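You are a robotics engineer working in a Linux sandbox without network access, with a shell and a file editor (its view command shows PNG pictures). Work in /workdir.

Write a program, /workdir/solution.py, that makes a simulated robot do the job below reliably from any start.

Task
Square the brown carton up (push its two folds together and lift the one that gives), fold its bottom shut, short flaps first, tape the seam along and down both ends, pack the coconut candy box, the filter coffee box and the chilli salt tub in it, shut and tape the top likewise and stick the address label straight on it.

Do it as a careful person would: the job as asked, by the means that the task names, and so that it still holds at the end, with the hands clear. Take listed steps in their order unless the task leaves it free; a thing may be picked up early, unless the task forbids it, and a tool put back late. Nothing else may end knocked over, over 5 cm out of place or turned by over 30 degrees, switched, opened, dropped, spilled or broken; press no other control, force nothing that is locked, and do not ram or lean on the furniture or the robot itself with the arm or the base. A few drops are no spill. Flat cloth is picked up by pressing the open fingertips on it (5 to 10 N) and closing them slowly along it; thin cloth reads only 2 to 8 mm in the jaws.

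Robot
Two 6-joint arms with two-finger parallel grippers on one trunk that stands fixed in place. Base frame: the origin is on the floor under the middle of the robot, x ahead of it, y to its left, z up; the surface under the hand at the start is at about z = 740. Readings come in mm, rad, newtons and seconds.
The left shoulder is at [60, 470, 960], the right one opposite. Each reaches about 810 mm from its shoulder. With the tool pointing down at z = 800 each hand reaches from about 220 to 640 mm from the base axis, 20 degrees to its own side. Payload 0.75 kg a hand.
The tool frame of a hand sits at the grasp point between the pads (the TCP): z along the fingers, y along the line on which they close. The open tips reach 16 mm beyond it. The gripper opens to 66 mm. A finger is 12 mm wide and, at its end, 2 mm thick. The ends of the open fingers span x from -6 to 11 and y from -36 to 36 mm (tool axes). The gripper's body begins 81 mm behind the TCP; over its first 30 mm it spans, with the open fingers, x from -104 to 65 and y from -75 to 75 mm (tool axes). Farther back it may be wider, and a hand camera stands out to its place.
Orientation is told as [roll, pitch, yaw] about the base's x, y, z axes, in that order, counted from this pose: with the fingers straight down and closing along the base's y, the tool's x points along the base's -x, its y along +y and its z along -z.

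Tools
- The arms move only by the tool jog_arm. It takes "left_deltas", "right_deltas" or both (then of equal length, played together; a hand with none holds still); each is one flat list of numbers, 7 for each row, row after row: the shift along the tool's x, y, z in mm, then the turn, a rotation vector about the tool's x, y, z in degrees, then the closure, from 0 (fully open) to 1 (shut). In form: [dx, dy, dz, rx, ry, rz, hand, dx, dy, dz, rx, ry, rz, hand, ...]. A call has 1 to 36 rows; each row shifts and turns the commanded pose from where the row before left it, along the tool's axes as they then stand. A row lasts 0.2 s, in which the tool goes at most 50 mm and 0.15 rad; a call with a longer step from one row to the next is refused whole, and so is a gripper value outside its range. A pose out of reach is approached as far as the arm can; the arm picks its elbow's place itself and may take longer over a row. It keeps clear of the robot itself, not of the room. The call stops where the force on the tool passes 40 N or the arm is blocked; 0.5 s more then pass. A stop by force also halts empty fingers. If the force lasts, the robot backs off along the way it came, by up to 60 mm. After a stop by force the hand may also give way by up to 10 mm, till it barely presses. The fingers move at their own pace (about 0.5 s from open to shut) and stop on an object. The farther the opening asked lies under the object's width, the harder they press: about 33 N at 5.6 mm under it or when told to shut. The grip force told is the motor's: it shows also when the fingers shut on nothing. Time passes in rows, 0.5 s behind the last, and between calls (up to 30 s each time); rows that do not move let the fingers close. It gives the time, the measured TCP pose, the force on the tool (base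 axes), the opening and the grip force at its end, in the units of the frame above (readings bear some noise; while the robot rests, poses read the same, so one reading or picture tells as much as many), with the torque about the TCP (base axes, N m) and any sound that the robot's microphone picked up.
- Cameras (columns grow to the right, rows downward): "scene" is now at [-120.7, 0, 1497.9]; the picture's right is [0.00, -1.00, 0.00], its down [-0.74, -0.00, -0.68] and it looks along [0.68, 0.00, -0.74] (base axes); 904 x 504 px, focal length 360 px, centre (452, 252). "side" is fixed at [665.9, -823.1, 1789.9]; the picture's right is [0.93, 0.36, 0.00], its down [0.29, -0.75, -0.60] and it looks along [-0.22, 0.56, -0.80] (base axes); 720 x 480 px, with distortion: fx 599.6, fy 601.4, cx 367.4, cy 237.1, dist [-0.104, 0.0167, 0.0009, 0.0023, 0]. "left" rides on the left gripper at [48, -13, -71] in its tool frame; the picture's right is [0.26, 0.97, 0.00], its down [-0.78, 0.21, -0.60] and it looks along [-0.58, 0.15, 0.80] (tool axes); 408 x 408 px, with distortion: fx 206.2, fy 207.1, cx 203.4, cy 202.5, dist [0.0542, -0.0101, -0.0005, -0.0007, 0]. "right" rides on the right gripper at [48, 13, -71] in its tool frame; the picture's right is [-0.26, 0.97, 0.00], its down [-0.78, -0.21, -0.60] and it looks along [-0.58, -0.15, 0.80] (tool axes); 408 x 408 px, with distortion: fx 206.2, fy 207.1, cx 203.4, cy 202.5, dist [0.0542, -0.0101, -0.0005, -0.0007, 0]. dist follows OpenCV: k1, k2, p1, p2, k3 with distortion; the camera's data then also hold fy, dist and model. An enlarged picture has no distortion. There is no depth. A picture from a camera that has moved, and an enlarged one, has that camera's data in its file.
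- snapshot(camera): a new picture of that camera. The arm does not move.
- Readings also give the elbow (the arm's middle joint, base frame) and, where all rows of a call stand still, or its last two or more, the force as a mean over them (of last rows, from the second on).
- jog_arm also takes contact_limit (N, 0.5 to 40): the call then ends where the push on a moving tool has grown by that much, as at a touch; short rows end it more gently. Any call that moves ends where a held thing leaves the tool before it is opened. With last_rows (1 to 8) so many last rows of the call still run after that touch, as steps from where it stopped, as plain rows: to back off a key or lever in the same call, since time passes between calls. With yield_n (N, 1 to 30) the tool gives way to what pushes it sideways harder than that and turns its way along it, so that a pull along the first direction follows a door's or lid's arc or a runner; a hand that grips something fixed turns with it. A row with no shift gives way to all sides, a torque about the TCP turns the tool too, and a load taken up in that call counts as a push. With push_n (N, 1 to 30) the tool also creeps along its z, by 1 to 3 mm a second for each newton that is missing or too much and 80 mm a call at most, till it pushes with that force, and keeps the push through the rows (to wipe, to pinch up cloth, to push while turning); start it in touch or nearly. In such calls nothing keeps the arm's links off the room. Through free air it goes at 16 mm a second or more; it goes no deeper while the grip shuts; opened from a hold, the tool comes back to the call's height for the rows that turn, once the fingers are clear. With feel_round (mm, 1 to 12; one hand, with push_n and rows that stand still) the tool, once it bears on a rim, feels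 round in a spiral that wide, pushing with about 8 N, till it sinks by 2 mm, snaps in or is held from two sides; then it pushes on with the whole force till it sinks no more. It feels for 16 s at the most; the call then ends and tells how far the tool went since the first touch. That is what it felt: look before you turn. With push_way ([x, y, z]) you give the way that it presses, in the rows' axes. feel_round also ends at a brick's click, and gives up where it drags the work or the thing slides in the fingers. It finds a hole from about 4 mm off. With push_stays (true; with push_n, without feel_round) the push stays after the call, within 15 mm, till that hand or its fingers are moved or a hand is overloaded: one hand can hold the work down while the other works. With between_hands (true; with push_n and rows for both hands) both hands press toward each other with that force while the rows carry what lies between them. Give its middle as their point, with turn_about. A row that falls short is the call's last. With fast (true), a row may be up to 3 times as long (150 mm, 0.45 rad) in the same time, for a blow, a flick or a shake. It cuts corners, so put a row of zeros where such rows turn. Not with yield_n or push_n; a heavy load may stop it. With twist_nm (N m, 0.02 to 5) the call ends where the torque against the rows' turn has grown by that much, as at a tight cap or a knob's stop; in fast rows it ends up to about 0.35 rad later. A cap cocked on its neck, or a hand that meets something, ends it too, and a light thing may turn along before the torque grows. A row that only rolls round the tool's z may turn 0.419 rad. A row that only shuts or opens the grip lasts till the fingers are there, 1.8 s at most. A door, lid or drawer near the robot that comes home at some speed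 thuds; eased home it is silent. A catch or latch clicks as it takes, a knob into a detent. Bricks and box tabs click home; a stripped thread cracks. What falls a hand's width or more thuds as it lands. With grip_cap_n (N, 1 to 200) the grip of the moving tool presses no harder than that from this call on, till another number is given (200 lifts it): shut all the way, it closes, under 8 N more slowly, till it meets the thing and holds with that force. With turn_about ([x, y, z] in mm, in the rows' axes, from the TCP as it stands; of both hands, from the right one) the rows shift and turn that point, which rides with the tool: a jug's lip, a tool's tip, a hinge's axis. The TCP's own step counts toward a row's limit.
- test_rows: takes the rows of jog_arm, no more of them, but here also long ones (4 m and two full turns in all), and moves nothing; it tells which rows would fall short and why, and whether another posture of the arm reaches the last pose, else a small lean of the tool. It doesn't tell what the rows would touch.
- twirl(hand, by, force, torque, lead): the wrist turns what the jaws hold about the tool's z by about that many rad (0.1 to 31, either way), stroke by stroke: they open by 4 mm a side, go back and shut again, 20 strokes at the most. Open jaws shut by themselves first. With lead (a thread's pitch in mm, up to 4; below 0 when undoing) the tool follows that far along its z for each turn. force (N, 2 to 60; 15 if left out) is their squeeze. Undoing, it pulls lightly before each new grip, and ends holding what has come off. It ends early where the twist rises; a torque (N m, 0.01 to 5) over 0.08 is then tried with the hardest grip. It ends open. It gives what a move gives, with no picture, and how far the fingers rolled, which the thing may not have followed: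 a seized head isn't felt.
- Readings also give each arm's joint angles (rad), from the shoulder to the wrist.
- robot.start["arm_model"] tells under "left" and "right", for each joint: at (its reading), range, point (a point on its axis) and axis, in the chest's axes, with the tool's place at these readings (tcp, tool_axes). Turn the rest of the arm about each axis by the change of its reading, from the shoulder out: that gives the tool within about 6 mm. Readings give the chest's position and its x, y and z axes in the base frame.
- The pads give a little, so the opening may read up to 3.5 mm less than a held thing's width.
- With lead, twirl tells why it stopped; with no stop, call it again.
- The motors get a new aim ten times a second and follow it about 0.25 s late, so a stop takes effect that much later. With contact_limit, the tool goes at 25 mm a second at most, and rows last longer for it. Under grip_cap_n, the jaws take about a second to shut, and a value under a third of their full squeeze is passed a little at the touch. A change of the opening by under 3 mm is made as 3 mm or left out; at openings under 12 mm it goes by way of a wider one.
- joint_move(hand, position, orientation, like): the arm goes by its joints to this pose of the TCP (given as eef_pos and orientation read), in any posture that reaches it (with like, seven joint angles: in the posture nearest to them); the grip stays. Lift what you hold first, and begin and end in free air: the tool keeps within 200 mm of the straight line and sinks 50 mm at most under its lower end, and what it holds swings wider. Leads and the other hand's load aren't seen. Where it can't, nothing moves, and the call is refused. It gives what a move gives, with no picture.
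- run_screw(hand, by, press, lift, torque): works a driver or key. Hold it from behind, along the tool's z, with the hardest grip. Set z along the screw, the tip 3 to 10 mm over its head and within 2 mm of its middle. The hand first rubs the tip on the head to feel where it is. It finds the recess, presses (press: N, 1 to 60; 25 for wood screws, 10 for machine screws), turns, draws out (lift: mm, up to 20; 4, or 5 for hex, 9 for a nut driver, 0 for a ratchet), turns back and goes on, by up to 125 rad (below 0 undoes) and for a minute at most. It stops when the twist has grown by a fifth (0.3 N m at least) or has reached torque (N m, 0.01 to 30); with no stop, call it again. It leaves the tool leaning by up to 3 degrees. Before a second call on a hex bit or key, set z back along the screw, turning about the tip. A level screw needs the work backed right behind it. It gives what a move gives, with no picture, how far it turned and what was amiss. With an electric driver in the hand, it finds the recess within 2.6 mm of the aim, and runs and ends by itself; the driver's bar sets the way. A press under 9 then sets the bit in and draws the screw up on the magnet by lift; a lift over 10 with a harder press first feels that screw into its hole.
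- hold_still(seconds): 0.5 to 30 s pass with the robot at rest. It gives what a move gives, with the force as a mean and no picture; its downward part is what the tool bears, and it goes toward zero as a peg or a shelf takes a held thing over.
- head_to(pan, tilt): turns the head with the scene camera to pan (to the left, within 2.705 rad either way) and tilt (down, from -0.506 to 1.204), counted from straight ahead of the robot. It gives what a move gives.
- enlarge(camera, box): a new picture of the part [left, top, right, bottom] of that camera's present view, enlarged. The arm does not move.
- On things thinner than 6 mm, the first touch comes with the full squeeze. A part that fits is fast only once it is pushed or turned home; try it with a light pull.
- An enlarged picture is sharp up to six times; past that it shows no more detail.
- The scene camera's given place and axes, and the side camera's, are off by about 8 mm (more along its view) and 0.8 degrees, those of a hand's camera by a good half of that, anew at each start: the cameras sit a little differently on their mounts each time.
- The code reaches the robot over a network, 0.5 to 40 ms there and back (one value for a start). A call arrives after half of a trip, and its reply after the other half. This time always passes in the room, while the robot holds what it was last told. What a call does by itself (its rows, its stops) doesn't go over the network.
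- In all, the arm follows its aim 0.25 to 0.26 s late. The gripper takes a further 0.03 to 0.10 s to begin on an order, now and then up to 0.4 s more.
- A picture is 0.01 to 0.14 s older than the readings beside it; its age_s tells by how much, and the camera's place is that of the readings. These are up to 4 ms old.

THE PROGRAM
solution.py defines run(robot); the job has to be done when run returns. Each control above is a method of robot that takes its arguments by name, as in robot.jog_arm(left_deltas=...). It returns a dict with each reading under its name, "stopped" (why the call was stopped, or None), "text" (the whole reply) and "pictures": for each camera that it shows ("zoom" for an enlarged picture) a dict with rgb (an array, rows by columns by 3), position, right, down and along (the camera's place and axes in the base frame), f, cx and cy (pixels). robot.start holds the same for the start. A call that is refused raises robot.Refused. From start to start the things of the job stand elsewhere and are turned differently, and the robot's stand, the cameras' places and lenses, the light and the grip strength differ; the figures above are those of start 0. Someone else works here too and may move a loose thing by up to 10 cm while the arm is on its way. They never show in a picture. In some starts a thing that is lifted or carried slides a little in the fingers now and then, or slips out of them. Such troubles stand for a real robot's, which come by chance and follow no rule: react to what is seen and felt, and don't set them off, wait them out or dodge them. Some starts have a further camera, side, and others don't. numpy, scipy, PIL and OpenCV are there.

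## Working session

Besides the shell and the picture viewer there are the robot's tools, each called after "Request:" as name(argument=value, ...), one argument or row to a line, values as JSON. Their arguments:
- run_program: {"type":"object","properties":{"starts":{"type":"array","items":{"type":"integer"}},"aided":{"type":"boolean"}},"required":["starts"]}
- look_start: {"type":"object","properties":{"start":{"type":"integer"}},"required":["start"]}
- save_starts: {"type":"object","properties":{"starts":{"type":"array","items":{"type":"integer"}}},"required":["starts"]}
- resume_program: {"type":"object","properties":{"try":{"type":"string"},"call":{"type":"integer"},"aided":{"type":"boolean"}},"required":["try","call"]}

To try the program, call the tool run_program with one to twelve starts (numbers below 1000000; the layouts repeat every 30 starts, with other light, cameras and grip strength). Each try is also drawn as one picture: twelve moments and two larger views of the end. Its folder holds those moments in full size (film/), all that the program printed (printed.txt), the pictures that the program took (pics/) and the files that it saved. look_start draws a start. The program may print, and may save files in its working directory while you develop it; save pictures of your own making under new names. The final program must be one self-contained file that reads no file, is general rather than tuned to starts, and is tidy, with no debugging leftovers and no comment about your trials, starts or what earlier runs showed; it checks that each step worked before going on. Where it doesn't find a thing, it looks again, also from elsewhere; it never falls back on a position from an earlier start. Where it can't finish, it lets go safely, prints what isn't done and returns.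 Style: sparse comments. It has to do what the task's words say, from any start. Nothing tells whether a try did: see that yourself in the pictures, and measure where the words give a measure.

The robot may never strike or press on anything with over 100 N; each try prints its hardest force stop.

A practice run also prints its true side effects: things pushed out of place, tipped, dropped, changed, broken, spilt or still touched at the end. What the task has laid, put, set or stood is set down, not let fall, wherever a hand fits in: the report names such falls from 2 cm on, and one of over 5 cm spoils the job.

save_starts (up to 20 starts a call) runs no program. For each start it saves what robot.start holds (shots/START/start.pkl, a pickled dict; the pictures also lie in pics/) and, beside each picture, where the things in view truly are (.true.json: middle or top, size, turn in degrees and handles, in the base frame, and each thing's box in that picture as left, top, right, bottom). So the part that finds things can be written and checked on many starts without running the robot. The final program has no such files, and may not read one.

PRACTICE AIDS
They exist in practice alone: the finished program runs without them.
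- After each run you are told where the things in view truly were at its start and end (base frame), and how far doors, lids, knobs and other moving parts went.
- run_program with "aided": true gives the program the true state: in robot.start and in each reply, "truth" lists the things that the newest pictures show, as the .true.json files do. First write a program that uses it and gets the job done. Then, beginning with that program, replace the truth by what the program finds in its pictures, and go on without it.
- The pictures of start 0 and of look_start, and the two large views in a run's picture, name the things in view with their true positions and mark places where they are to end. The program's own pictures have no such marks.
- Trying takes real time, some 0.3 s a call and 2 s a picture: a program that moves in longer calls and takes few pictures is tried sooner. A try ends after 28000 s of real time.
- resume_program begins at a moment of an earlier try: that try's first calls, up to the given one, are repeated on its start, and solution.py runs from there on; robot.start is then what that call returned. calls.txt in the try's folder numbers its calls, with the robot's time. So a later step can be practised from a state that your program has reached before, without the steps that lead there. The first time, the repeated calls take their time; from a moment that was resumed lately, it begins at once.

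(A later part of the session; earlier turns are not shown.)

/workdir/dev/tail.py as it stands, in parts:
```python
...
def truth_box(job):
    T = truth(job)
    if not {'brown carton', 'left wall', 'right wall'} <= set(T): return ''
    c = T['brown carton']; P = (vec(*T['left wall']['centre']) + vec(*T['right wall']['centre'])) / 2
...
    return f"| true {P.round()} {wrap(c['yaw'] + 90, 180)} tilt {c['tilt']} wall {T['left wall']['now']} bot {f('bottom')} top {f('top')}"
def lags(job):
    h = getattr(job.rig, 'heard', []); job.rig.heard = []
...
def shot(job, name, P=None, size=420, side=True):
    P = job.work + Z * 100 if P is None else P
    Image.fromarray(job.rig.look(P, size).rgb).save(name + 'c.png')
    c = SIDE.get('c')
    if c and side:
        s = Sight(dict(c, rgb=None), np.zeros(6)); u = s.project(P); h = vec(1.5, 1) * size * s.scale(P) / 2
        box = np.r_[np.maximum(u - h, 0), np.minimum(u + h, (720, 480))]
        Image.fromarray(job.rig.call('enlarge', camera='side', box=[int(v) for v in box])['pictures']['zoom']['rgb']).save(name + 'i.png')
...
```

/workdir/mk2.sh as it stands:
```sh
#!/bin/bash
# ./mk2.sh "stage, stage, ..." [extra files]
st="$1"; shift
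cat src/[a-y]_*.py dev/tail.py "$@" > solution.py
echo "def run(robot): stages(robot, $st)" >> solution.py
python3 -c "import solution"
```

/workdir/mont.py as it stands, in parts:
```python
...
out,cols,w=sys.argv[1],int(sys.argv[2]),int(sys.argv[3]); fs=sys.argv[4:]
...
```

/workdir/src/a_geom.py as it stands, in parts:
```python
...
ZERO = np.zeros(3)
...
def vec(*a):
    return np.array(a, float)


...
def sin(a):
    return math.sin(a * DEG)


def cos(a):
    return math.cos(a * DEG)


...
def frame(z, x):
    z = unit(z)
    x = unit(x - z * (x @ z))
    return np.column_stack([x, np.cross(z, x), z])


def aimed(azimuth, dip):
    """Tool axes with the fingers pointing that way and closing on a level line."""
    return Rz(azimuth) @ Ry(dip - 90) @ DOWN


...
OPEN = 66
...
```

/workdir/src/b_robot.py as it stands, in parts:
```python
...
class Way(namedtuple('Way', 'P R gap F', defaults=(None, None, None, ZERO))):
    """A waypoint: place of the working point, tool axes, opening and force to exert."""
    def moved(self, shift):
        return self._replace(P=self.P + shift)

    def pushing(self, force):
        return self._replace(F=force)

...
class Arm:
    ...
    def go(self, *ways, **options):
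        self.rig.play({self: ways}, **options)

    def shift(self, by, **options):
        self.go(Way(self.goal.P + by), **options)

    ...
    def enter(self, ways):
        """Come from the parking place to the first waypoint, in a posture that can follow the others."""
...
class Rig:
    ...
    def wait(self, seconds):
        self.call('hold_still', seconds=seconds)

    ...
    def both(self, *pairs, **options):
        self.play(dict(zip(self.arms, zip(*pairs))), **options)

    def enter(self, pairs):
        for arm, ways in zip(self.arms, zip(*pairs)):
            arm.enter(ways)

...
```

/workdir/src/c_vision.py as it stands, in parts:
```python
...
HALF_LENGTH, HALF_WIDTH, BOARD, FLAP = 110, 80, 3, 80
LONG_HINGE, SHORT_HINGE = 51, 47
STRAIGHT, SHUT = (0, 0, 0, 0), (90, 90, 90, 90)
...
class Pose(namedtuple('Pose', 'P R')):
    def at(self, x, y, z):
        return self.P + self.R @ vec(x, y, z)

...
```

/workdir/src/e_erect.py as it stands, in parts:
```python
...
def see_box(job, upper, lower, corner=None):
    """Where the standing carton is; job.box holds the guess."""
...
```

```bash
cd /workdir; cat src/e_erect.py dev/tail.py; cat dev/sub.py
```

```text
# ---------------------------------------------------------------- squaring the carton up

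def free_strip(job):
    """Between which y the table is free where the carton is worked on."""
    goods = [pose.place(good_shape(good)) for good, pose in job.goods.items()]
    left = np.vstack(goods + [job.label.place(cuboid((-35, 86), (-60, 60), (0,)))])
    right = job.gun_home.place(np.vstack([GUN_HANDLE, GUN_ROLL, GUN_ROLLER]))
    return (max(right[right[:, 0] < job.work[0] + 160, 1], default=-600),
            min(left[left[:, 0] < job.work[0] + 160, 1], default=300))


def see_flat(job):
    x, y, yaw = search(job.rig, find_flat)
    job.lying = vec(x, y, yaw, 2, 0)
    return Pose(vec(x, y, TABLE), Rz(yaw))


def see_lying(job, corners, free=(0, 1, 2, 3)):
    guess = [np.r_[job.lying[:3], corner, 0] for corner in corners]
    job.lying = find_lying(job.rig.look(vec(job.lying[0], job.lying[1] - 40, TABLE + 60), 420), guess, list(free))
    print('lying', job.lying.round(1), truth_lying(job))  # DEV
    return Pose(vec(*job.lying[:2], TABLE), Rz(job.lying[2])), job.lying[3]


def make_room(job):
    """Slide the flat carton, under two fingertips, to where both folds can be got at."""
    rig = job.rig
    low, high = free_strip(job)
    low, high = low + 274 + 75, high - 113 - 60
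    goal = vec(job.work[0] + 10, np.clip(-100, low, high) if low < high else (low + high) / 2, TABLE)
    print('strip', low, high, goal)  # DEV

    def presses(pose, z, force=ZERO):
        return (Way(pose.at(0, 80, z), pose.R @ aimed(-60, 55), 0, force),
                Way(pose.at(0, -225, z), pose.R @ aimed(45, 70), 0, force))

    for attempt in range(4):
        flat = see_flat(job)
        print('flat', job.lying.round(1), truth_lying(job))  # DEV
        if norm(flat.P - goal) < 12 + 6 * attempt and abs(flat.yaw) < 4 + 2 * attempt:
            return
        stations = [Pose(flat.P + (goal - flat.P) * u, Rz(flat.yaw * (1 - u))) for u in np.linspace(0, 1, 5)]
        drag = unit(goal - flat.P) * 2.5
        ways = [presses(flat, 130), presses(flat, 45)]
        rig.enter(ways + [presses(s, 8) for s in stations])
        rig.both(ways[1])
        if norm(see_flat(job).P - flat.P) < 15:
            rig.both(presses(flat, 8), presses(flat, 8, -Z * 8), step=12)
            rig.both(*[presses(s, 8, drag - Z * 8) for s in stations], step=12, turn=.05, hold=1)
            rig.both(presses(stations[-1], 25), step=15)
        rig.both([Way(arm.goal.P + Z * 110) for arm in rig.arms])
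        rig.park()
    raise Failed('the flat carton did not slide')


def crack(job):
    """Push the two folds together and lift the right one until the walls have parted."""
    rig = job.rig
    flat = see_flat(job)
    along = flat.R @ Y

    def pair(force, angle, lean, radius=164):
        anchor, P = flat.at(0, 113, 0), flat.at(0, -110 - radius * cos(angle), 1 + radius * sin(angle))
        return (Way(anchor, flat.R @ frame(vec(0, -sin(24), -cos(24)), -X), 0, -along * force - Z * 5),
                Way(P, flat.R @ aimed(90, 90 - lean), 0, unit(anchor - P) * force - Z * 3 * (angle == 0)))

    def outside(by, z):
        return [Way(w.P + along * by * s + Z * z, w.R, 0) for w, s in zip(pair(0, 0, 28), (1, -1))]

    rig.enter([outside(16, 130), outside(16, 0), pair(0, 12, 4), pair(0, 66, 15)])
    rig.both(outside(16, 45))
    if norm(see_flat(job).P - flat.P) > 8:
        raise Failed('the carton has been moved')
    rig.both(outside(16, 12), step=15)
    if not job.touches:
        touch_table(job)
        rig.both([Way(arm.now.P + Z * 3) for arm in rig.arms])
        flat = see_flat(job)
    rig.both(outside(16, 2), step=10)
    rig.both([w.pushing(-Z * 3) for w in outside(16, 0)], pair(5, 0, 28), pair(10, 0, 28), pair(10, 12, 28), step=10)
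    for sweep in range(6):
        rig.both(*[pair(16 + 2 * sweep, 12, lean) for lean in np.linspace(30, 4, 16)[::1 - sweep % 2 * 2]], turn=.05)
        print('sweep', sweep, lags(job))  # DEV
        if see_lying(job, (2, 8, 15), range(5))[1] > 8:
            break
    else:
        rig.both(pair(5, 0, 28), outside(16, 10), step=10)
        raise Failed('the folds did not give')
    rig.both(pair(12, 25, 15), pair(8, 40, 15), pair(6, 55, 15), pair(5, 66, 15), step=15, hold=3)
    print('top', lags(job), truth_lying(job))  # DEV
    rig.both(pair(5, 55, 15), pair(4, 40, 15), pair(3, 28, 15), pair(0, 24, 15, 185), step=15)
    job.right.shift(Z * 30 - along * 20)
    if see_lying(job, (20, 35, 50))[1] < 18:
        raise Failed('the carton fell flat again')


def notch(wall, angle, dip, beyond=0, push=0, gap=40):
    """The right hand with the raised fold between its fingertips; wall: the pose of the wall on the table."""
    R = wall.R @ frame(vec(0, cos(dip), -sin(dip)), -X)
    slope = max(angle, dip)
    out = wall.R @ vec(0, -cos(slope), sin(slope))
    fold = wall.at(0, -110 - (163 + beyond) * cos(angle), 10 + (163 + beyond) * sin(angle))
    P = fold + R[:, 1] * gap / 2 - out * gap * cos(dip) / sin(slope)
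    return Way(P, R, gap, wall.R @ vec(0, sin(angle), cos(angle)) * push)


def square(job):
    """Raise the wall past upright, so that it springs back to square."""
    rig, left, right = job.rig, job.left, job.right
    start, corner = see_lying(job, (job.lying[3],))
    goal = vec(job.work[0] + 10, -170, TABLE)

    def wall(u):
        return Pose(start.P + (goal - start.P) * u, Rz(start.yaw * (1 - u)))

    def prop(pose, angle, lean, z):
        R = pose.R @ frame(vec(0, -sin(lean), -cos(lean)), -X)
        return Way(pose.at(0, 113 - max(z, 0) * cos(angle) / sin(angle), z), R, 0, pose.R @ Y * -4)

    rise = [(prop(wall(u), angle, lean, z), notch(wall(u), angle, 55, 2 if angle < 90 else -2, 3))
            for angle, u, lean, z in ((40, 0, 24, -2), (55, 0, 24, -1), (65, .1, 28, 6), (70, .5, 36, 10),
                                      (75, 1, 42, 12), (87, 1, 46, 14), (98, 1, 50, 16)) if angle > corner]
    end = wall(1)
    over = [notch(end, angle, 58 + (angle - 104) / 2, -5).pushing(Y * 2) for angle in np.linspace(104, 138, 5)]
    back = [notch(end, angle, 58, beyond) for angle, beyond in ((122, 5), (110, 10), (95, 20), (85, 35), (75, 70))]
    first = notch(start, corner, 62)
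    near = first.moved(start.R @ vec(0, -30, 15))
    right.shift(Z * 60)
    right.enter([near.moved(Z * 70), first] + [pair[1] for pair in rise] + over + back)
    rig.both((prop(start, 90, 24, -2).moved(Y * 5).pushing(ZERO), near))
    right.go(first, step=15)
    rig.both(*rise, step=15)
    print('risen', lags(job), truth_lying(job))  # DEV
    rig.both((prop(end, 90, 50, 25).moved(Y * 25).pushing(ZERO), over[0]), step=10)
    left.shift(vec(0, 105, 115))
    right.go(*over[1:], step=15)
    rig.wait(8)
    print('over', lags(job), truth_lying(job))  # DEV
    right.go(*back, step=15)
    job.lying[:3] = *goal[:2], 0
    if abs(see_lying(job, (75, 90, 105))[1] - 90) > 12:
        raise Failed('the carton is not square')


# ---------------------------------------------------------------- standing and turning the carton

INVERTED, UPRIGHT = TABLE + LONG_HINGE + FLAP, TABLE + LONG_HINGE + BOARD


def see_box(job, upper, lower, corner=None):
    """Where the standing carton is; job.box holds the guess."""
    z = job.box.P[2]

    def shape(x, y, yaw, angle=corner):
        return Pose(vec(x, y, z), Rz(yaw)).place(carton_shape(angle, upper, lower))

    def find(sight):
        count = 3 if corner else 4
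        starts = [(*job.box.P[:2] + d, job.box.yaw, 90)[:count] for d in ((0, 0), (40, 0), (-40, 0), (0, 40), (0, -40))]
        x, quality = sight.fit([(shape, ['card', 'amber'], BEHIND_CARD)], starts, (8, 8, 4, 4)[:count])
        print('box', x.round(1), round(quality, 2), truth_box(job))  # DEV
        if quality < .88:
            raise Failed('the standing carton is not seen')
        return x

    x = search(job.rig, find, job.box.P + Z * 20, 440)
    job.box = Pose(vec(*x[:2], z), Rz(x[2]))
    return job.box


def at_ends(pose, reach, dip, roll, gap=58):
    """Both hands before the end walls; roll turns them about the carton's length."""
    return tuple(Way(pose.at(0, s * reach, 0), pose.R @ Ry(roll) @ aimed(-90 * s, dip), gap) for s in (1, -1))


def squeezing(pair, force):
    towards = unit(pair[1].P - pair[0].P) * force
    return pair[0].pushing(towards), pair[1].pushing(-towards)


def stand(job):
    """Squeeze the end walls and roll the carton on to its top flaps."""
    rig = job.rig
    wall, corner = see_lying(job, (job.lying[3],))
    start = wall.at(0, -123 * cos(corner), 123)
    end = vec(job.work[0] + 40, job.work[1], INVERTED)

    def held(u, reach=112, up=0):
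        return at_ends(Pose(start + (end - start) * u + Z * up, Rz(wall.yaw * (1 - u))), reach, 5, 90 * u - 90)

    carry = [held(0, up=60)] + [held(u, up=90) for u in np.linspace(0, 1, 7)[1:]]
    job.right.shift(vec(0, -20, 50))
    rig.enter([held(0, 175, 120), held(0, 140)] + carry + [held(1, 170, 40)])
    rig.both(held(0, 145, 20), held(0, 130))
    rig.both(held(0), squeezing(held(0), 16), step=10, hold=1)
    print('squeeze', lags(job), truth_box(job))  # DEV
    rig.both(*[squeezing(pair, 16) for pair in carry], step=20, turn=.1)
    print('rolled', lags(job), truth_box(job))  # DEV
    rig.both(squeezing(held(1, up=-6), 16), step=10, hold=1)
    print('down', lags(job), truth_box(job))  # DEV
    rig.both(held(1, up=-6), held(1, 125, -6), step=8)
    rig.both(held(1, 190, 60))
    job.box = Pose(vec(*job.work[:2], INVERTED), np.eye(3))
    see_box(job, STRAIGHT, STRAIGHT)


# ================================================================ DEV
import pickle, glob, time, traceback
from PIL import Image
np.set_printoptions(linewidth=200, formatter={'float': lambda v: f'{v:.4g}' if abs(v) > .005 else '0'})
TRUTH = {}
_call = Rig.call
def _counted(self, tool, **k):
    self.n = getattr(self, 'n', 0) + 1
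    r = _call(self, tool, **k)
    self.t = r.get('time', getattr(self, 't', 0))
    for t in r.get('truth') or []: TRUTH[t['name'].replace('brown carton ', '')] = t
    if r.get('stopped'): print('STOP', self.n, r['stopped'][:90])
    for l in r.get('text', '').split('\n'):
        if 'heard' in l.lower(): self.heard = getattr(self, 'heard', []) + [l[7:40]]
    for h in SHOULDER:
        if h + '_wrist_force' in r: getattr(self, h).F = vec(*r[h + '_wrist_force'])
    return r
Rig.call = _counted
def truth(job):
    if 'truth' in job.rig.robot.start: job.rig.call('snapshot', camera='scene')
    return TRUTH
def truth_lying(job):
    T = truth(job)
    if 'brown carton' not in T: return ''
    c = T['brown carton']; return f"| true {c['centre']} {c['yaw'] + 90} tilt {c['tilt']} wall {T['left wall']['now']}"
def truth_box(job):
    T = truth(job)
    if not {'brown carton', 'left wall', 'right wall'} <= set(T): return ''
    c = T['brown carton']; P = (vec(*T['left wall']['centre']) + vec(*T['right wall']['centre'])) / 2
    f = lambda e: [round(T.get(f'{n} {e} flap', {'now': -99})['now']) for n in ('back', 'left', 'front', 'right')]
    return f"| true {P.round()} {wrap(c['yaw'] + 90, 180)} tilt {c['tilt']} wall {T['left wall']['now']} bot {f('bottom')} top {f('top')}"
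def lags(job):
    h = getattr(job.rig, 'heard', []); job.rig.heard = []
    return ' '.join(f"{a.side[0]} {(a.now.P - a.goal.P).round()} F{a.F.round()} w{a.gap:.0f}" for a in job.rig.arms) + (f' {h}' if h else '')
def compare(job):
    T = truth(job); out = []
    for n, p in [(g.name, p) for g, p in job.goods.items()] + [('red tape gun', job.gun_home), ('address label', job.label)]:
        if n in T: out.append(f"{n.split()[1]} {(p.P - T[n]['centre'])[:2].round(1)} {wrap(heading(p.R[:, 0]) - T[n]['yaw'], 90):.1f}")
    print('errors', *out, 'work', job.work)
def shot(job, name, P=None, size=420, side=True):
    P = job.work + Z * 100 if P is None else P
    Image.fromarray(job.rig.look(P, size).rgb).save(name + 'c.png')
    c = SIDE.get('c')
    if c and side:
        s = Sight(dict(c, rgb=None), np.zeros(6)); u = s.project(P); h = vec(1.5, 1) * size * s.scale(P) / 2
        box = np.r_[np.maximum(u - h, 0), np.minimum(u + h, (720, 480))]
        Image.fromarray(job.rig.call('enlarge', camera='side', box=[int(v) for v in box])['pictures']['zoom']['rgb']).save(name + 'i.png')
SIDE = {}
def plain(v):
    if isinstance(v, Pose): return ('@pose', v.P, v.R)
    if isinstance(v, Way): return ('@way', *v)
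    if isinstance(v, Good): return ('@good', v.name)
    if isinstance(v, Sight): return ('@sight', dict(v.picture, rgb=v.rgb[..., :0]))
    if isinstance(v, dict): return {plain(k): plain(x) for k, x in v.items()}
    return v
def unplain(v):
    if isinstance(v, tuple) and v and isinstance(v[0], str):
        if v[0] == '@pose': return Pose(*v[1:])
        if v[0] == '@way': return Way(*v[1:])
        if v[0] == '@good': return [g for g in GOODS if g.name == v[1]][0]
        if v[0] == '@sight': return Sight(v[1], np.zeros(6))
    if isinstance(v, dict): return {unplain(k): unplain(x) for k, x in v.items()}
    return v
def objs(job): return job, job.rig, job.left, job.right
def mark(job, name):
    job.rig.wait(.5)
    st = [plain({k: v for k, v in o.__dict__.items() if k not in ('rig', 'robot', 'left', 'right', 'arms')}) for o in objs(job)]
    with open('state2.pkl', 'ab') as f: pickle.dump((job.rig.t, np.r_[job.left.motors, job.right.motors], st, TRUTH, SIDE), f)
    print('MARK', name, job.rig.n, 't', round(job.rig.t))
def restore(job):
    t = job.rig.robot.start['time']; key = np.r_[job.left.motors, job.right.motors]
    for fn in sorted(glob.glob('../*/state2.pkl'), reverse=True):
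        with open(fn, 'rb') as f:
            while True:
                try: t1, k1, st, T, S = pickle.load(f)
                except EOFError: break
                if abs(t1 - t) < .3 and np.abs(k1 - key).max() < .003:
                    for o, d in zip(objs(job), st): o.__dict__.update(unplain(d))
                    TRUTH.update(T); SIDE.update(S); job.rig.wide.correct(job.rig.camera_error); return
    raise SystemExit('NOT RESTORED')
def stages(robot, *fs):
    job = Job(Rig(robot)); job.done = []
    if robot.start['time'] > 0: restore(job)
    else:
        for arm in job.rig.arms: arm.sent = (arm.told[0] + Z * 9, DOWN)
        if 'side' in robot.start['pictures']: SIDE['c'] = dict(robot.start['pictures']['side'], rgb=None)
    for i, f in enumerate(fs):
        if i < len(job.done): continue
        try: f(job)
        except Failed as e:
            print('FAILED', f.__name__, e, lags(job), truth_box(job), [f'{l.name}:{l.lineno}' for l in traceback.extract_tb(e.__traceback__)[1:4]]); shot(job, 'fail'); return
        job.done = job.done + [f.__name__]; mark(job, f.__name__)
def bearings(job): calibrate(job); survey(job)
def sub(fn,a,b):
    s=open(fn).read(); assert s.count(a)==1,(fn,s.count(a),a); open(fn,'w').write(s.replace(a,b))
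def between(fn,a,b,new):
    s=open(fn).read(); i=s.index(a); j=s.index(b,i+1) if b else len(s); open(fn,'w').write(s[:i]+new+s[j:])
```

```bash
cd /workdir; cat dev/s3.py dev/s4.py; sed -n '/def get_gun/,/^def [a-z]*(.*$/p' dev/bot.py
```

```text
def box(b):
    T=b.T; C=T['brown carton']; yaw=(C['yaw']+90)*D
    P=(V(*T['left wall']['centre'])+V(*T['right wall']['centre']))/2
    return P,Rz(yaw)
def lags(b): return ' '.join(f"{h[0]} {(b.p[h]-b.cp[h]).round()} F {b.F[h].round()}" for h in SH)
def shorts(b):
    b.snap(); P,Rc=box(b); P=P+Z*47
    def way(ang,r,inc):
        out={}
        for h,s in (('left',1),('right',-1)):
            o=Rc@Y*s; e=Z*math.cos(ang*D)-o*math.sin(ang*D); nrm=o*math.cos(ang*D)+Z*math.sin(ang*D)
            out[h]=at(P+o*110+e*r+nrm*3,frame(-o*math.cos(inc*D)-Z*math.sin(inc*D),x=-Z),.06)
        return out
    W=lambda a: way(a,62 if a<50 else 50,20+max(0,a-20)*.25)
    w0=[way(-40,80,20),way(-15,65,20)]; ws=[W(a) for a in (0,20,40,60,80,98)]
    for h in SH: enter(b,h,[w[h] for w in w0+ws])
    both(b,w0[1:]); print(lags(b))
    for a in (0,8,16,25,40,60,80,95):
        both(b,[W(a)],v=12); b.snap(); print(a,lags(b),end=''); b.angles()
        if a>20 and b.T['left bottom flap']['now']<5: return
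    for T in (.5,5,30):
        both(b,ws[3:],v=12); b.snap(); b.angles(); b.call('hold_still',seconds=T)
        both(b,ws[::-1][:5],v=20); b.snap(); print('held',T,end=''); b.angles()
def aimed(az,inc,x=-Z): return frame(V(math.cos(az*D)*math.cos(inc*D),math.sin(az*D)*math.cos(inc*D),-math.sin(inc*D)),x=x)
def longs(b):
    P,Rc=box(b); P=P+Z*51
    def way(ang,r,inc):
        out={}
        for h,s in (('left',-1),('right',1)):
            o=Rc@X*s; e=Z*math.cos(ang*D)-o*math.sin(ang*D); nrm=o*math.cos(ang*D)+Z*math.sin(ang*D)
            out[h]=at(P+o*80+e*r+nrm*3-Rc@Y*s*10,Rc@aimed(-50 if s<0 else 120,inc),1)
        return out
    W=lambda a: way(a,62 if a<50 else 55,25+max(0,a-20)*.2)
    w0=[way(-45,90,25),way(-20,65,25)]; ws=[W(a) for a in (0,20,40,60,80,95)]
    b.move(right=(b.cp['right']-Y*200+Z*30,))
    for h in SH: enter(b,h,[shifted(w0[0],{h:Z*60 for h in SH})[h]]+[w[h] for w in w0+ws])
    both(b,w0); print(lags(b))
    for a in (10,30,50,70):
        both(b,[W(a)],v=12); b.snap(); print(a,lags(b),end=''); b.angles()
    look(b,'l1',P); b.call('hold_still',seconds=5)
    both(b,ws[::-1][:5],v=20); look(b,'l2',P)
def pinch_way(P,Rc,s,flip=1):
    o=Rc@Y*s; H=P+Z*47+o*111
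    def w(lean,down,gap,inw):
        R=frame(-o*math.sin(lean*D)-Z*math.cos(lean*D),x=-Rc@X*flip)
        return at(H-o*inw-Z*down,R,1-gap/66)
    return [w(5,-95,66,25),w(5,-45,66,25),w(5,0,66,22),w(15,20,66,20),w(20,32,60,16)],w
def crease(b):
    b.move(left=(b.cp['left']+Y*70+Z*60,),right=(b.cp['right']-Y*40+Z*90,)); park(b,'left')
    for s,n in ((-1,'right'),(1,'left')):
        b.snap(); P,Rc=box(b); ws,w=pinch_way(P,Rc,s,-1)
        enter(b,'right',ws); b.move(right=ws[1:3],v=15); b.snap(); b.angles()
        b.move(right=ws[3:],v=10); b.snap(); print(lags(b),end=''); b.angles()
        for gap in (40,20,0):
            b.move(right=w(20,32,gap,12),hold=3); b.snap(); print(gap,b.w['right'],lags(b),end=''); b.angles()
        look(b,'p'+n,P+Z*80); b.call('hold_still',seconds=4)
        b.move(right=w(20,32,66,16),hold=2); b.move(right=ws[::-1][1:],v=20); b.snap(); b.angles()
def gun(b):
    b.move(right=(b.cp['right']+Z*60,),left=(b.cp['left']+Z*40+Y*80,))
    G=b.T['red tape gun']; Rg=Rz(G['yaw']*D)
    w=(V(360,-480,950),R0,0); q=[q for q in ik('right',*w[:2]) if q[4]>0][0]
    park(b,'right',q); b.jmove('right',*w[:2],like=q)
    P,R=get_gun(b); b.roll=b.R['right'].T@(P-b.p['right'])
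    b.move(right=(b.cp['right']+Z*70,))
def holdpose(b,y,z,inc=30):
    P,Rc=box(b); return at(P+Rc@Y*y+Z*(54+z),Rc@aimed(-90,inc),0)
def holdf(b):
    b.snap(); ws=[holdpose(b,75,z) for z in (80,40,0)]
    enter(b,'left',ws); b.move(left=ws[1],v=15); b.move(left=loaded(b,'left',ws[2],-Z*14),v=10,hold=2); b.snap(); print(lags(b),end=''); b.angles()
def gpose(b,P,psi,Rc=np.eye(3)):
    R=Rc@Rx(psi*D)@R0
    return at(P,R,1,b.roll)
def names(b): print([ (k,{j:t[j] for j in t if j not in ('box','name')}) for k,t in b.T.items() if 'tape' in k and 'gun' not in k])
def tape1(b):
    b.snap(); P,Rc=box(b); top=P+Z*(54+12.5)
    ws=[gpose(b,top+Rc@V(0,y,z),40,Rc) for y,z in ((-150,90),(0,90),(0,25))]
    print(follow('right',b.g['right'],ws))
    b.move(right=ws,wv=.08); Pr,R=gun_show(b,'over'); b.roll=b.R['right'].T@(Pr-b.p['right']); print(top)
    def go(y,z,F,psi=40,tag=None):
        b.move(right=loaded(b,'right',gpose(b,top+Rc@V(0,y,z),psi,Rc),F,b.roll),v=12,wv=.06,hold=1); gun_show(b,f'{y} {z} {psi}'); b.angles(); names(b)
        if tag: look(b,tag,top-Y*40,300)
    go(0,0,-Z*8,tag='t0'); go(-40,0,-Z*8); go(-90,0,-Z*8,tag='t1')
def tgo(b,y,z,F,psi=40,tag=None,x=0,v=12):
    P,Rc=b.bx; top=P+Z*(54+12.5)
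    r=b.move(right=loaded(b,'right',gpose(b,top+Rc@V(x,y,z),psi,Rc),F,b.roll),v=v,wv=.06,hold=1)
    b.snap(); C,R=gun_true(b); Pr=C+R@V(140,-50,0); P2,R2=box(b)
    print(f'#{b.n} want {y} {z} {psi} got',(R2.T@(Pr-P2-Z*66.5)).round(1),'psi %.0f'%(math.atan2(R[1,0],-R[2,0])/D),'F',b.F['right'].round(),'box',P2.round(),b.T['back bottom flap']['now'],b.T['front bottom flap']['now'],[l for l in r['text'].split('\n') if 'sound' in l.lower() or 'heard' in l.lower()])
    if tag:
        for c in ('scene','side'): b.zoom(c,top-Y*40,300,tag+c[1])
def tape2(b):
    b.bx=box(b); b.roll=V(9,-47,243)
    tgo(b,-113,0,-Z*6,50); tgo(b,-122,-4,V(0,3,-4),55); tgo(b,-126,-14,Y*3,60,'u0'); tgo(b,-126,-40,Y*3,60); tgo(b,-126,-68,Y*3,60,'u1')
    tgo(b,-126,-68,Y*3,45); tgo(b,-126,-68,Y*3,35); tgo(b,-128,-68,Y*3,25,'u2'); tgo(b,-170,-68,0*Y,25,'u3')
    b.move(left=holdpose(b,75,60),v=15); b.move(left=holdpose(b,200,60)); tgo(b,-200,50,0*Y,25,'u4',v=30)
def tape3(b):
    b.bx=box(b); b.roll=V(9,-47,243)
    tgo(b,-110,0,-Z*4,50,x=8); tgo(b,-140,-2,0*Z,55,x=8); tgo(b,-142,-62,0*Y,60,x=8); tgo(b,-135,-62,0*Y,60,'u0',x=8); tgo(b,-126,-62,Y*2,60,x=8); tgo(b,-126,-62,Y*5,60,'u1',x=8)
    tgo(b,-135,-62,0*Y,45,x=8); tgo(b,-135,-62,0*Y,35,x=8); tgo(b,-140,-62,0*Y,25,'u2',x=8); tgo(b,-180,-62,0*Y,25,x=8); tgo(b,-260,-42,0*Y,25,'u3',x=8)
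    b.move(left=holdpose(b,75,60),v=15); b.move(left=holdpose(b,200,60)); tgo(b,-200,50,0*Y,40,v=30);  tgo(b,20,30,0*Y,40,v=30,x=-10)
    tgo(b,20,0,-Z*3,40,'u4',x=-10); tgo(b,90,0,-Z*3,40,'u5',x=-10); tgo(b,90,40,0*Z,40,'u6',x=-10);
def heard(r): return [l[7:] for l in r['text'].split('\n') if 'heard' in l.lower()]
def rtrue(b):
    b.snap(); C,R=gun_true(b); P2,R2=box(b); return R2.T@(C+R@V(140,-50,0)-P2-Z*66.5),R
def tsv(b,x,y,z,psi=40,n=2,mask=(1,1,1),F=None,tag=None,v=15,lean=6):
    P,Rc=b.bx; top=P+Z*66.5; w=V(x,y,z); H=[]
    for i in range(n):
        R=Rc@Rx(psi*D)@Ry(-lean*D)@R0
        g=(top+Rc@(w+b.cor)-R@b.roll,R,1)
        if F is not None: g=loaded(b,'right',g,F,b.roll)
        H+=heard(b.move(right=g,v=v,wv=.08,hold=1)); p,Rg=rtrue(b)
        if i<n-1: b.cor=b.cor+(w-p)*V(*mask)*.9
    print(f'#{b.n}',w,psi,'got',p.round(1),'psi %.0f'%(math.atan2(Rg[1,0],-Rg[2,0])/D),'ax',(Rc.T@Rg[:,2]/D).round()[1:],'F',b.F['right'].round(),H,'' if abs(box(b)[0]-P).max()<2 else box(b)[0])
    if tag:
        for c in tag[2:]: b.zoom({'c':'scene','i':'side'}[c],top-Y*40,300,tag[:2]+c)
def tape4(b):
    b.bx=box(b); b.roll=V(9,-47,243); b.cor=V(0,0,0); P,Rc=b.bx
    b.move(right=gpose(b,P+V(0,-150,160),40))
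    for k,(x,y) in enumerate(((30,25),(-25,-5),(20,-35),(-16,-65))):
        tsv(b,x,y,12,n=3); tsv(b,x,y,0,n=1,F=-Z*6,tag=f'a{k}c'); tsv(b,x,y,22,n=1)
    tsv(b,0,-100,12,n=3)
    for z in (7,4,2,0): tsv(b,0,-100,z)
    tsv(b,0,-100,20,n=1,tag='b0c'); tsv(b,0,-145,10,50,n=1); tsv(b,0,-140,-45,50,n=3)
    for y in (-132,-129,-126,-123): tsv(b,0,y,-45,50,mask=(1,1,1) if y<-124 else (1,0,1))
    for z in (-55,-65,-75,-85): tsv(b,0,-121,z,50,mask=(1,0,1))
    tsv(b,0,-150,-60,50,n=1); tsv(b,0,-160,60,30,n=1); tsv(b,150,-100,100,10,n=1,tag='b1ci',v=30)
def tape5(b):
    b.bx=box(b); b.roll=V(9,-47,243); b.cor=V(0,0,0); P,Rc=b.bx
    b.move(right=gpose(b,P+V(0,-150,160),40))
    tsv(b,0,20,12,n=2); tsv(b,0,20,0,n=1,F=-Z*6); tsv(b,0,-105,0,55,n=1,F=-Z*6); tsv(b,0,-150,5,65,n=1); tsv(b,0,-142,-35,65,n=3)
    tsv(b,0,-126,-35,65,n=1,F=Y*3); tsv(b,0,-126,-35,65,n=1,F=Y*5); tsv(b,0,-126,-15,65,n=1,F=Y*5)
    for z in (-35,-55,-65,-75,-85): tsv(b,0,-126,z,65,n=1,F=Y*5)
    tsv(b,0,-150,-60,50,n=1); tsv(b,0,-240,0,30,n=1); tsv(b,50,-100,100,20,n=1,tag='b1ci',v=30)
def tape6(b):
    P,Rc=b.bx
    w=lambda z: at(P+Rc@V(-58,10,54+z),Rc@aimed(-48,35),1)
    b.move(left=holdpose(b,75,40),v=15); b.move(left=[w(40),w(10)]); b.move(left=loaded(b,'left',w(0),-Z*12),v=10); print(lags(b))
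    tsv(b,0,60,40,25,n=1,lean=15,v=30);  tsv(b,0,150,20,25,n=1,lean=20,v=30); tsv(b,0,145,-65,12,n=3,lean=20,tag='c0ci')
    tsv(b,0,126,-65,12,n=1,F=-Y*3,lean=20); tsv(b,0,126,-65,12,n=1,F=-Y*5,lean=20,tag='c1ci')
    for z,psi in ((-45,12),(-25,14),(-10,18),(0,22)): tsv(b,0,126,z,psi,n=1,F=-Y*5,lean=20)
    tsv(b,0,100,0,30,n=1,F=-Z*6,lean=10); tsv(b,0,0,0,40,n=1,F=-Z*6); tsv(b,0,-150,60,40,n=1)
    b.move(left=[w(40),shifted({0:w(120)},{0:Y*200})[0]]); tsv(b,0,-200,60,40,n=1,tag='c2ci')

def tape7(b):
    b.bx=box(b); b.roll=V(9,-47,243); b.cor=V(0,0,0); P,Rc=b.bx
    b.move(left=loaded(b,'left',holdpose(b,75,0),-Z*22),v=10)
    tsv(b,0,-110,0,50,n=1,F=-Z*5); tsv(b,0,-150,5,65,n=1); tsv(b,0,-142,-35,65,n=3)
    for psi in (65,80,95,110):
        tsv(b,0,-142,-35,psi,n=2)
        for f in (5,10): tsv(b,0,-126,-35,psi,n=1,F=Y*f,mask=(1,0,1))
        tsv(b,0,-126,-55,psi,n=1,F=Y*10)
    tsv(b,0,-150,-60,80,n=1); tsv(b,0,-240,0,30,n=1); tsv(b,30,-180,80,30,n=1,tag='b1i',v=30)
def tape8(b):
    b.bx=box(b); b.roll=V(9,-47,243); b.cor=V(0,0,0); P,Rc=b.bx
    w=lambda z: at(P+Rc@V(-50,10,54+z),Rc@aimed(-45,35),1)
    tsv(b,0,-90,30,40,n=1)
    b.move(left=holdpose(b,75,40),v=15); b.move(left=[w(40),w(10)]); b.move(left=loaded(b,'left',w(0),-Z*20),v=10); print(lags(b))
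    tsv(b,10,40,25,40,n=1,v=30); tsv(b,10,150,15,35,n=1,v=30); tsv(b,5,150,-30,20,n=1); tsv(b,0,145,-60,12,n=3)
    b.move(left=loaded(b,'left',w(0),-Z*20+Y*5),v=10)
    for f in (4,6,8,10,12): tsv(b,0,126,-60,12,n=1,F=-Y*f)
    for z,psi in ((-45,12),(-25,16),(-10,20),(5,25)): tsv(b,0,126,z,psi,n=1,F=-Y*10)
    tsv(b,0,100,0,35,n=1,F=-Z*6); tsv(b,0,0,0,40,n=1,F=-Z*6); tsv(b,0,-150,60,40,n=1)
    b.move(left=[w(40),at(P+V(-20,300,60),aimed(-90,20),0)]); b.snap('left')
def get_gun(b):
    b.move(right=(V(360,-480,950),R0,0))
    b.snap(); b.snap('right'); G=b.T['red tape gun']; Rg=Rz(G['yaw']*D); C=V(*G['centre'])
    P=C+Rg@V(-85,-17,0); R=Rg@Ry(-15*D)@R0
    b.move(right=(P+Z*100,R,0.2)); b.move(right=(P,R,0.2),v=20)
    b.move(right=(b.cp['right']+P-b.p['right'],R,0.2))
    b.move(right=(None,None,1),hold=4); gun_show(b)
    N=C+Rg@V(150,-17,-29)
    b.move(right=[(N+Rg@Ry(a*D)@V(-235,0,29),Rg@Ry(-inc*D)@R0) for a,inc in ((20,15),(40,10),(55,0),(70,0))],v=15,wv=.08)
    b.move(right=(b.cp['right']+Z*60-X*50,),v=15); P,R=gun_show(b)
    for i in range(2):
        d=b.R['right'].T@R[:,0]; a=math.atan2(-d[0],d[2])
        b.move(right=(None,Rg@R0@Ry(-a if i==0 else -a-a0)),wv=.06,hold=2); a0=a; P,R=gun_show(b)
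    b.move(right=(None,Rg@R0),wv=.06); return gun_show(b)

KJ=V(80,250,220,50,60,22)
TIP=V(3,0,16)
def at(P,R,grip=1,off=TIP): return (V(*P)-R@off,R,grip)
```

```bash
cd /workdir; cat > src/f_close.py <<'E'


# ---------------------------------------------------------------- folding the flaps

LID = LONG_HINGE + BOARD


def on_flap(box, out, angle, radius, aside=ZERO):
    """A point on the outside of the upper flap whose wall faces `out`."""
    hinge = out * vec(HALF_WIDTH, HALF_LENGTH, 0) + Z * (LONG_HINGE if out[0] else SHORT_HINGE)
    return box.at(*hinge + (Z * cos(angle) - out * sin(angle)) * radius + (out * cos(angle) + Z * sin(angle)) * BOARD + aside)


def fold_short_flaps(job):
    rig, box = job.rig, job.box

    def pair(angle, radius, force=0):
        dip = 20 + max(0, angle - 20) / 4
        return tuple(Way(on_flap(box, Y * s, angle, radius), box.R @ aimed(-90 * s, dip), 60,
                         box.R @ vec(0, s * cos(angle), sin(angle)) * -force) for s in (1, -1))

    fold = [pair(0, 62), pair(20, 62, 3), pair(40, 62, 3), pair(60, 50, 3), pair(80, 50, 3), pair(100, 50, 3)]
    rig.enter([pair(-45, 95), pair(-15, 65)] + fold)
    rig.both(pair(-15, 65))
    rig.both(*fold, step=12)
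    rig.wait(3)
    print('shorts', lags(job), truth_box(job))  # DEV
    rig.both(pair(70, 50), pair(30, 62), pair(-20, 80), step=20)


def crease(job):
    """Pinch the right short flap against its wall, so that it stays level by itself."""
    right, box = job.right, job.box

    def way(lean, depth, inside, gap=OPEN):
        return Way(box.at(0, inside - HALF_LENGTH - 1, SHORT_HINGE - depth), box.R @ frame(vec(0, sin(lean), -cos(lean)), X), gap)

    down = [way(5, -95, 25), way(5, -45, 25), way(5, 0, 22), way(15, 20, 20), way(20, 32, 16, 60)]
    right.enter(down)
    right.go(*down[1:], step=14)
    right.go(way(20, 32, 12, 40), way(20, 32, 12, 18), hold=3)
    job.rig.wait(5)
    print('crease', lags(job), truth_box(job))  # DEV
    right.go(way(20, 32, 16), hold=2)
    right.go(*down[-2::-1], step=20)


def pin_left_flap(job):
    """The left hand, astride the near long flap, holds the left short flap level and the carton down."""
    left, box = job.left, job.box

    def way(y, z, gap=56):
        return Way(box.at(-68, y, SHORT_HINGE + z), box.R @ aimed(-90, 26), gap)

    ways = [way(150, 70), way(80, 62), way(76, 0), way(76, 0, 40)]
    left.go(*ways[:2])
    left.go(*ways[2:], ways[-1].pushing(-Z * 12), step=12, hold=1)
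    print('pin', lags(job), truth_box(job))  # DEV
    return ways


def fold_long_flaps(job):
    rig, left, right, box = job.rig, job.left, job.right, job.box

    def far(angle, radius, force=0):
        return Way(on_flap(box, X, angle, radius, Y * 45), box.R @ aimed(120, 50), 0, box.R @ vec(cos(angle), 0, sin(angle)) * -force)

    def near(angle, radius, force=0):
        return Way(on_flap(box, -X, angle, radius, Y * 55), box.R @ aimed(-60, 30 + max(angle, 0) / 9), 0,
                   box.R @ vec(-cos(angle), 0, sin(angle)) * -force)

    fold = [(0, 66, 0), (15, 66, 5), (40, 64, 5), (65, 58, 5), (90, 52, 8)]
    right.enter([far(-20, 130), far(-20, 72)] + [far(*f) for f in fold])
    pin = pin_left_flap(job)
    right.go(far(-20, 72))
    for f in fold:
        rig.both((pin[-1].pushing(box.R @ X * f[2] * cos(f[0]) - Z * 12), far(*f)), step=12)
        print('far', f[0], lags(job), truth_box(job))  # DEV
    shot(job, 'far')  # DEV
    left.go(pin[-1], pin[-2].moved(Z * 10), pin[0], step=15)
    left.go(near(-25, 75).moved(Y * 90), near(-25, 75))
    for f in fold:
        rig.both((near(*f), far(90, 52).pushing(box.R @ X * -f[2] * cos(f[0]) - Z * 12)), step=12)
        print('near', f[0], lags(job), truth_box(job))  # DEV
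    shot(job, 'near')  # DEV
    rig.wait(3)
    rig.both((near(60, 58), far(60, 58)), (near(30, 85), far(30, 85)), step=20)
    right.shift(vec(0, -120, 50))


def holding_flaps(box, height):
    return Way(box.at(0, 78, LID + height), box.R @ aimed(-90, 30), OPEN)


def hold_flaps(job):
    left, box = job.left, job.box
    left.go(holding_flaps(box, 85))
    left.go(holding_flaps(box, 0), holding_flaps(box, 0).pushing(-Z * 14), step=12, hold=1)
    print('held', lags(job), truth_box(job))  # DEV
    shot(job, 'held')  # DEV


def shut1(job):
    fold_short_flaps(job)
    see_box(job, (0, 55, 0, 55), STRAIGHT, 90)
    crease(job)
    see_box(job, (0, 55, 0, 90), STRAIGHT, 90)


def shut2(job):
    fold_long_flaps(job)
    hold_flaps(job)
E
./mk2.sh "bearings, make_room, crack, square, stand, shut1, shut2"; sed -n 136,142p runs/051_start16/calls.txt | cut -c1-150; cat mont.py
```

```text
136 166.6 s jog_arm
137 167.8 s jog_arm
138 167.8 s enlarge
139 168.0 s snapshot
140 169.0 s hold_still
import sys
from PIL import Image, ImageDraw
# mont.py out cols width files...
out,cols,w=sys.argv[1],int(sys.argv[2]),int(sys.argv[3]); fs=sys.argv[4:]
ims=[Image.open(f).convert('RGB') for f in fs]
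ims=[i.resize((w,int(i.height*w/i.width)),Image.LANCZOS) for i in ims]
rows=[ims[i:i+cols] for i in range(0,len(ims),cols)]
W=Image.new('RGB',(cols*w,sum(max(i.height for i in r) for r in rows)))
y=0;k=0
for r in rows:
    for j,i in enumerate(r):
        W.paste(i,(j*w,y)); ImageDraw.Draw(W).text((j*w+3,y+2),fs[k].split('/')[-1][:-4],fill=(255,255,0)); k+=1
    y+=max(i.height for i in r)
W.save(out)
```

Request:
resume_program(
  try="runs/051_start16",
  call=140,
  aided=true,
)

```text
start 16: the program crashed; ended at 168 s after 0 calls; force stops 0; side effects: none; picture: runs/052_start16/film.png
truly, at the start (base frame, mm): brown carton middle [450.0, -120.0, 742.0], turned -90.0 degrees; coconut candy box middle [414.0, 209.0, 757.0], turned 0.0 degrees; brown carton inside top [405.0, -120.0, 823.0], turned -90.0 degrees; filter coffee box middle [431.0, 281.0, 760.0], turned 179.0 degrees; chilli salt tub middle [314.0, 302.0, 763.0], turned 32.0 degrees; address label middle [555.0, 160.0, 815.0], turned -90.0 degrees; brown carton left bottom flap middle [363.0, -90.0, 748.0], turned to 0.0 degrees (shut 90.0, open 0.0); brown carton front bottom flap middle [359.0, -120.0, 742.0], turned to 0.0 degrees (shut 90.0, open 0.0); brown carton left wall middle [450.0, -90.0, 748.0], turned to 2.0 degrees (shut 90.0, open 0.0); brown carton back bottom flap middle [359.0, -280.0, 751.0], turned to 0.0 degrees (shut 90.0, open 0.0); brown carton left top flap middle [537.0, -90.0, 748.0], turned to 0.0 degrees (shut 90.0, open 0.0); brown carton back wall middle [450.0, -280.0, 751.0], turned to 178.0 degrees (shut 90.0, open 0.0); brown carton right bottom flap middle [363.0, -310.0, 745.0], turned to -0.0 degrees (shut 90.0, open 0.0);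 brown carton front top flap middle [541.0, -120.0, 742.0], turned to 0.0 degrees (shut 90.0, open 0.0); label feeder middle [581.0, 160.0, 777.0], turned -90.0 degrees; brown carton right wall middle [450.0, -310.0, 745.0], turned to 2.0 degrees (shut 90.0, open 0.0)
truly, at the end (base frame, mm): brown carton middle [286.0, -231.0, 871.0], turned -92.0 degrees; coconut candy box middle [414.0, 209.0, 757.0], turned 0.0 degrees; brown carton inside top [368.0, -233.0, 916.0], turned -92.0 degrees; filter coffee box middle [431.0, 281.0, 760.0], turned 179.0 degrees; chilli salt tub middle [314.0, 302.0, 763.0], turned 32.0 degrees; address label middle [555.0, 160.0, 815.0], turned -90.0 degrees; brown carton left bottom flap middle [371.0, -118.0, 959.0], turned to -0.0 degrees (shut 90.0, open 0.0); brown carton right bottom flap middle [365.0, -342.0, 959.0], turned to -0.0 degrees (shut 90.0, open 0.0); brown carton left wall middle [371.0, -118.0, 871.0], turned to 92.2 degrees (shut 90.0, open 0.0); brown carton right wall middle [365.0, -342.0, 871.0], turned to 92.2 degrees (shut 90.0, open 0.0); brown carton left top flap middle [371.0, -118.0, 784.0], turned to -0.0 degrees (shut 90.0, open 0.0); brown carton right top flap middle [365.0, -342.0, 784.0], turned to -0.0 degrees (shut 90.0, open 0.0); red tape gun middle [469.0, -536.0, 769.0], turned 10.0 degrees; brown carton back bottom flap middle [450.0, -229.0, 963.0], turned to 0.0 degrees (shut 90.0, open 0.0); brown carton back wall middle [450.0, -229.0, 871.0], turned to 87.8 degrees (shut 90.0, open 0.0); brown carton front bottom flap middle [286.0, -231.0, 963.0], turned to 0.1 degrees (shut 90.0, open 0.0)
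truly, parts that move: brown carton left bottom flap turns from 90 (shut) to 0 (open) degrees: 0 at the start, 0 to 0 on the way, -0 at the end; brown carton front bottom flap turns from 90 (shut) to 0 (open) degrees: 0 at the start, 0 to 0.1 on the way, 0.1 at the end; brown carton left wall turns from 90 (shut) to 0 (open) degrees: 2 at the start, 2 to 135 on the way, 92.2 at the end; brown carton back bottom flap turns from 90 (shut) to 0 (open) degrees: 0 at the start, 0 to 0 on the way, 0 at the end; brown carton left top flap turns from 90 (shut) to 0 (open) degrees: 0 at the start, 0 to 0 on the way, -0 at the end; brown carton back wall turns from 90 (shut) to 0 (open) degrees: 178 at the start, 45 to 178 on the way, 87.8 at the end; brown carton right bottom flap turns from 90 (shut) to 0 (open) degrees: -0 at the start, -0 to -0 on the way, -0 at the end; brown carton front top flap turns from 90 (shut) to 0 (open) degrees: 0 at the start, 0 to 0.5 on the way, 0.4 at the end
NOT RESTORED
```

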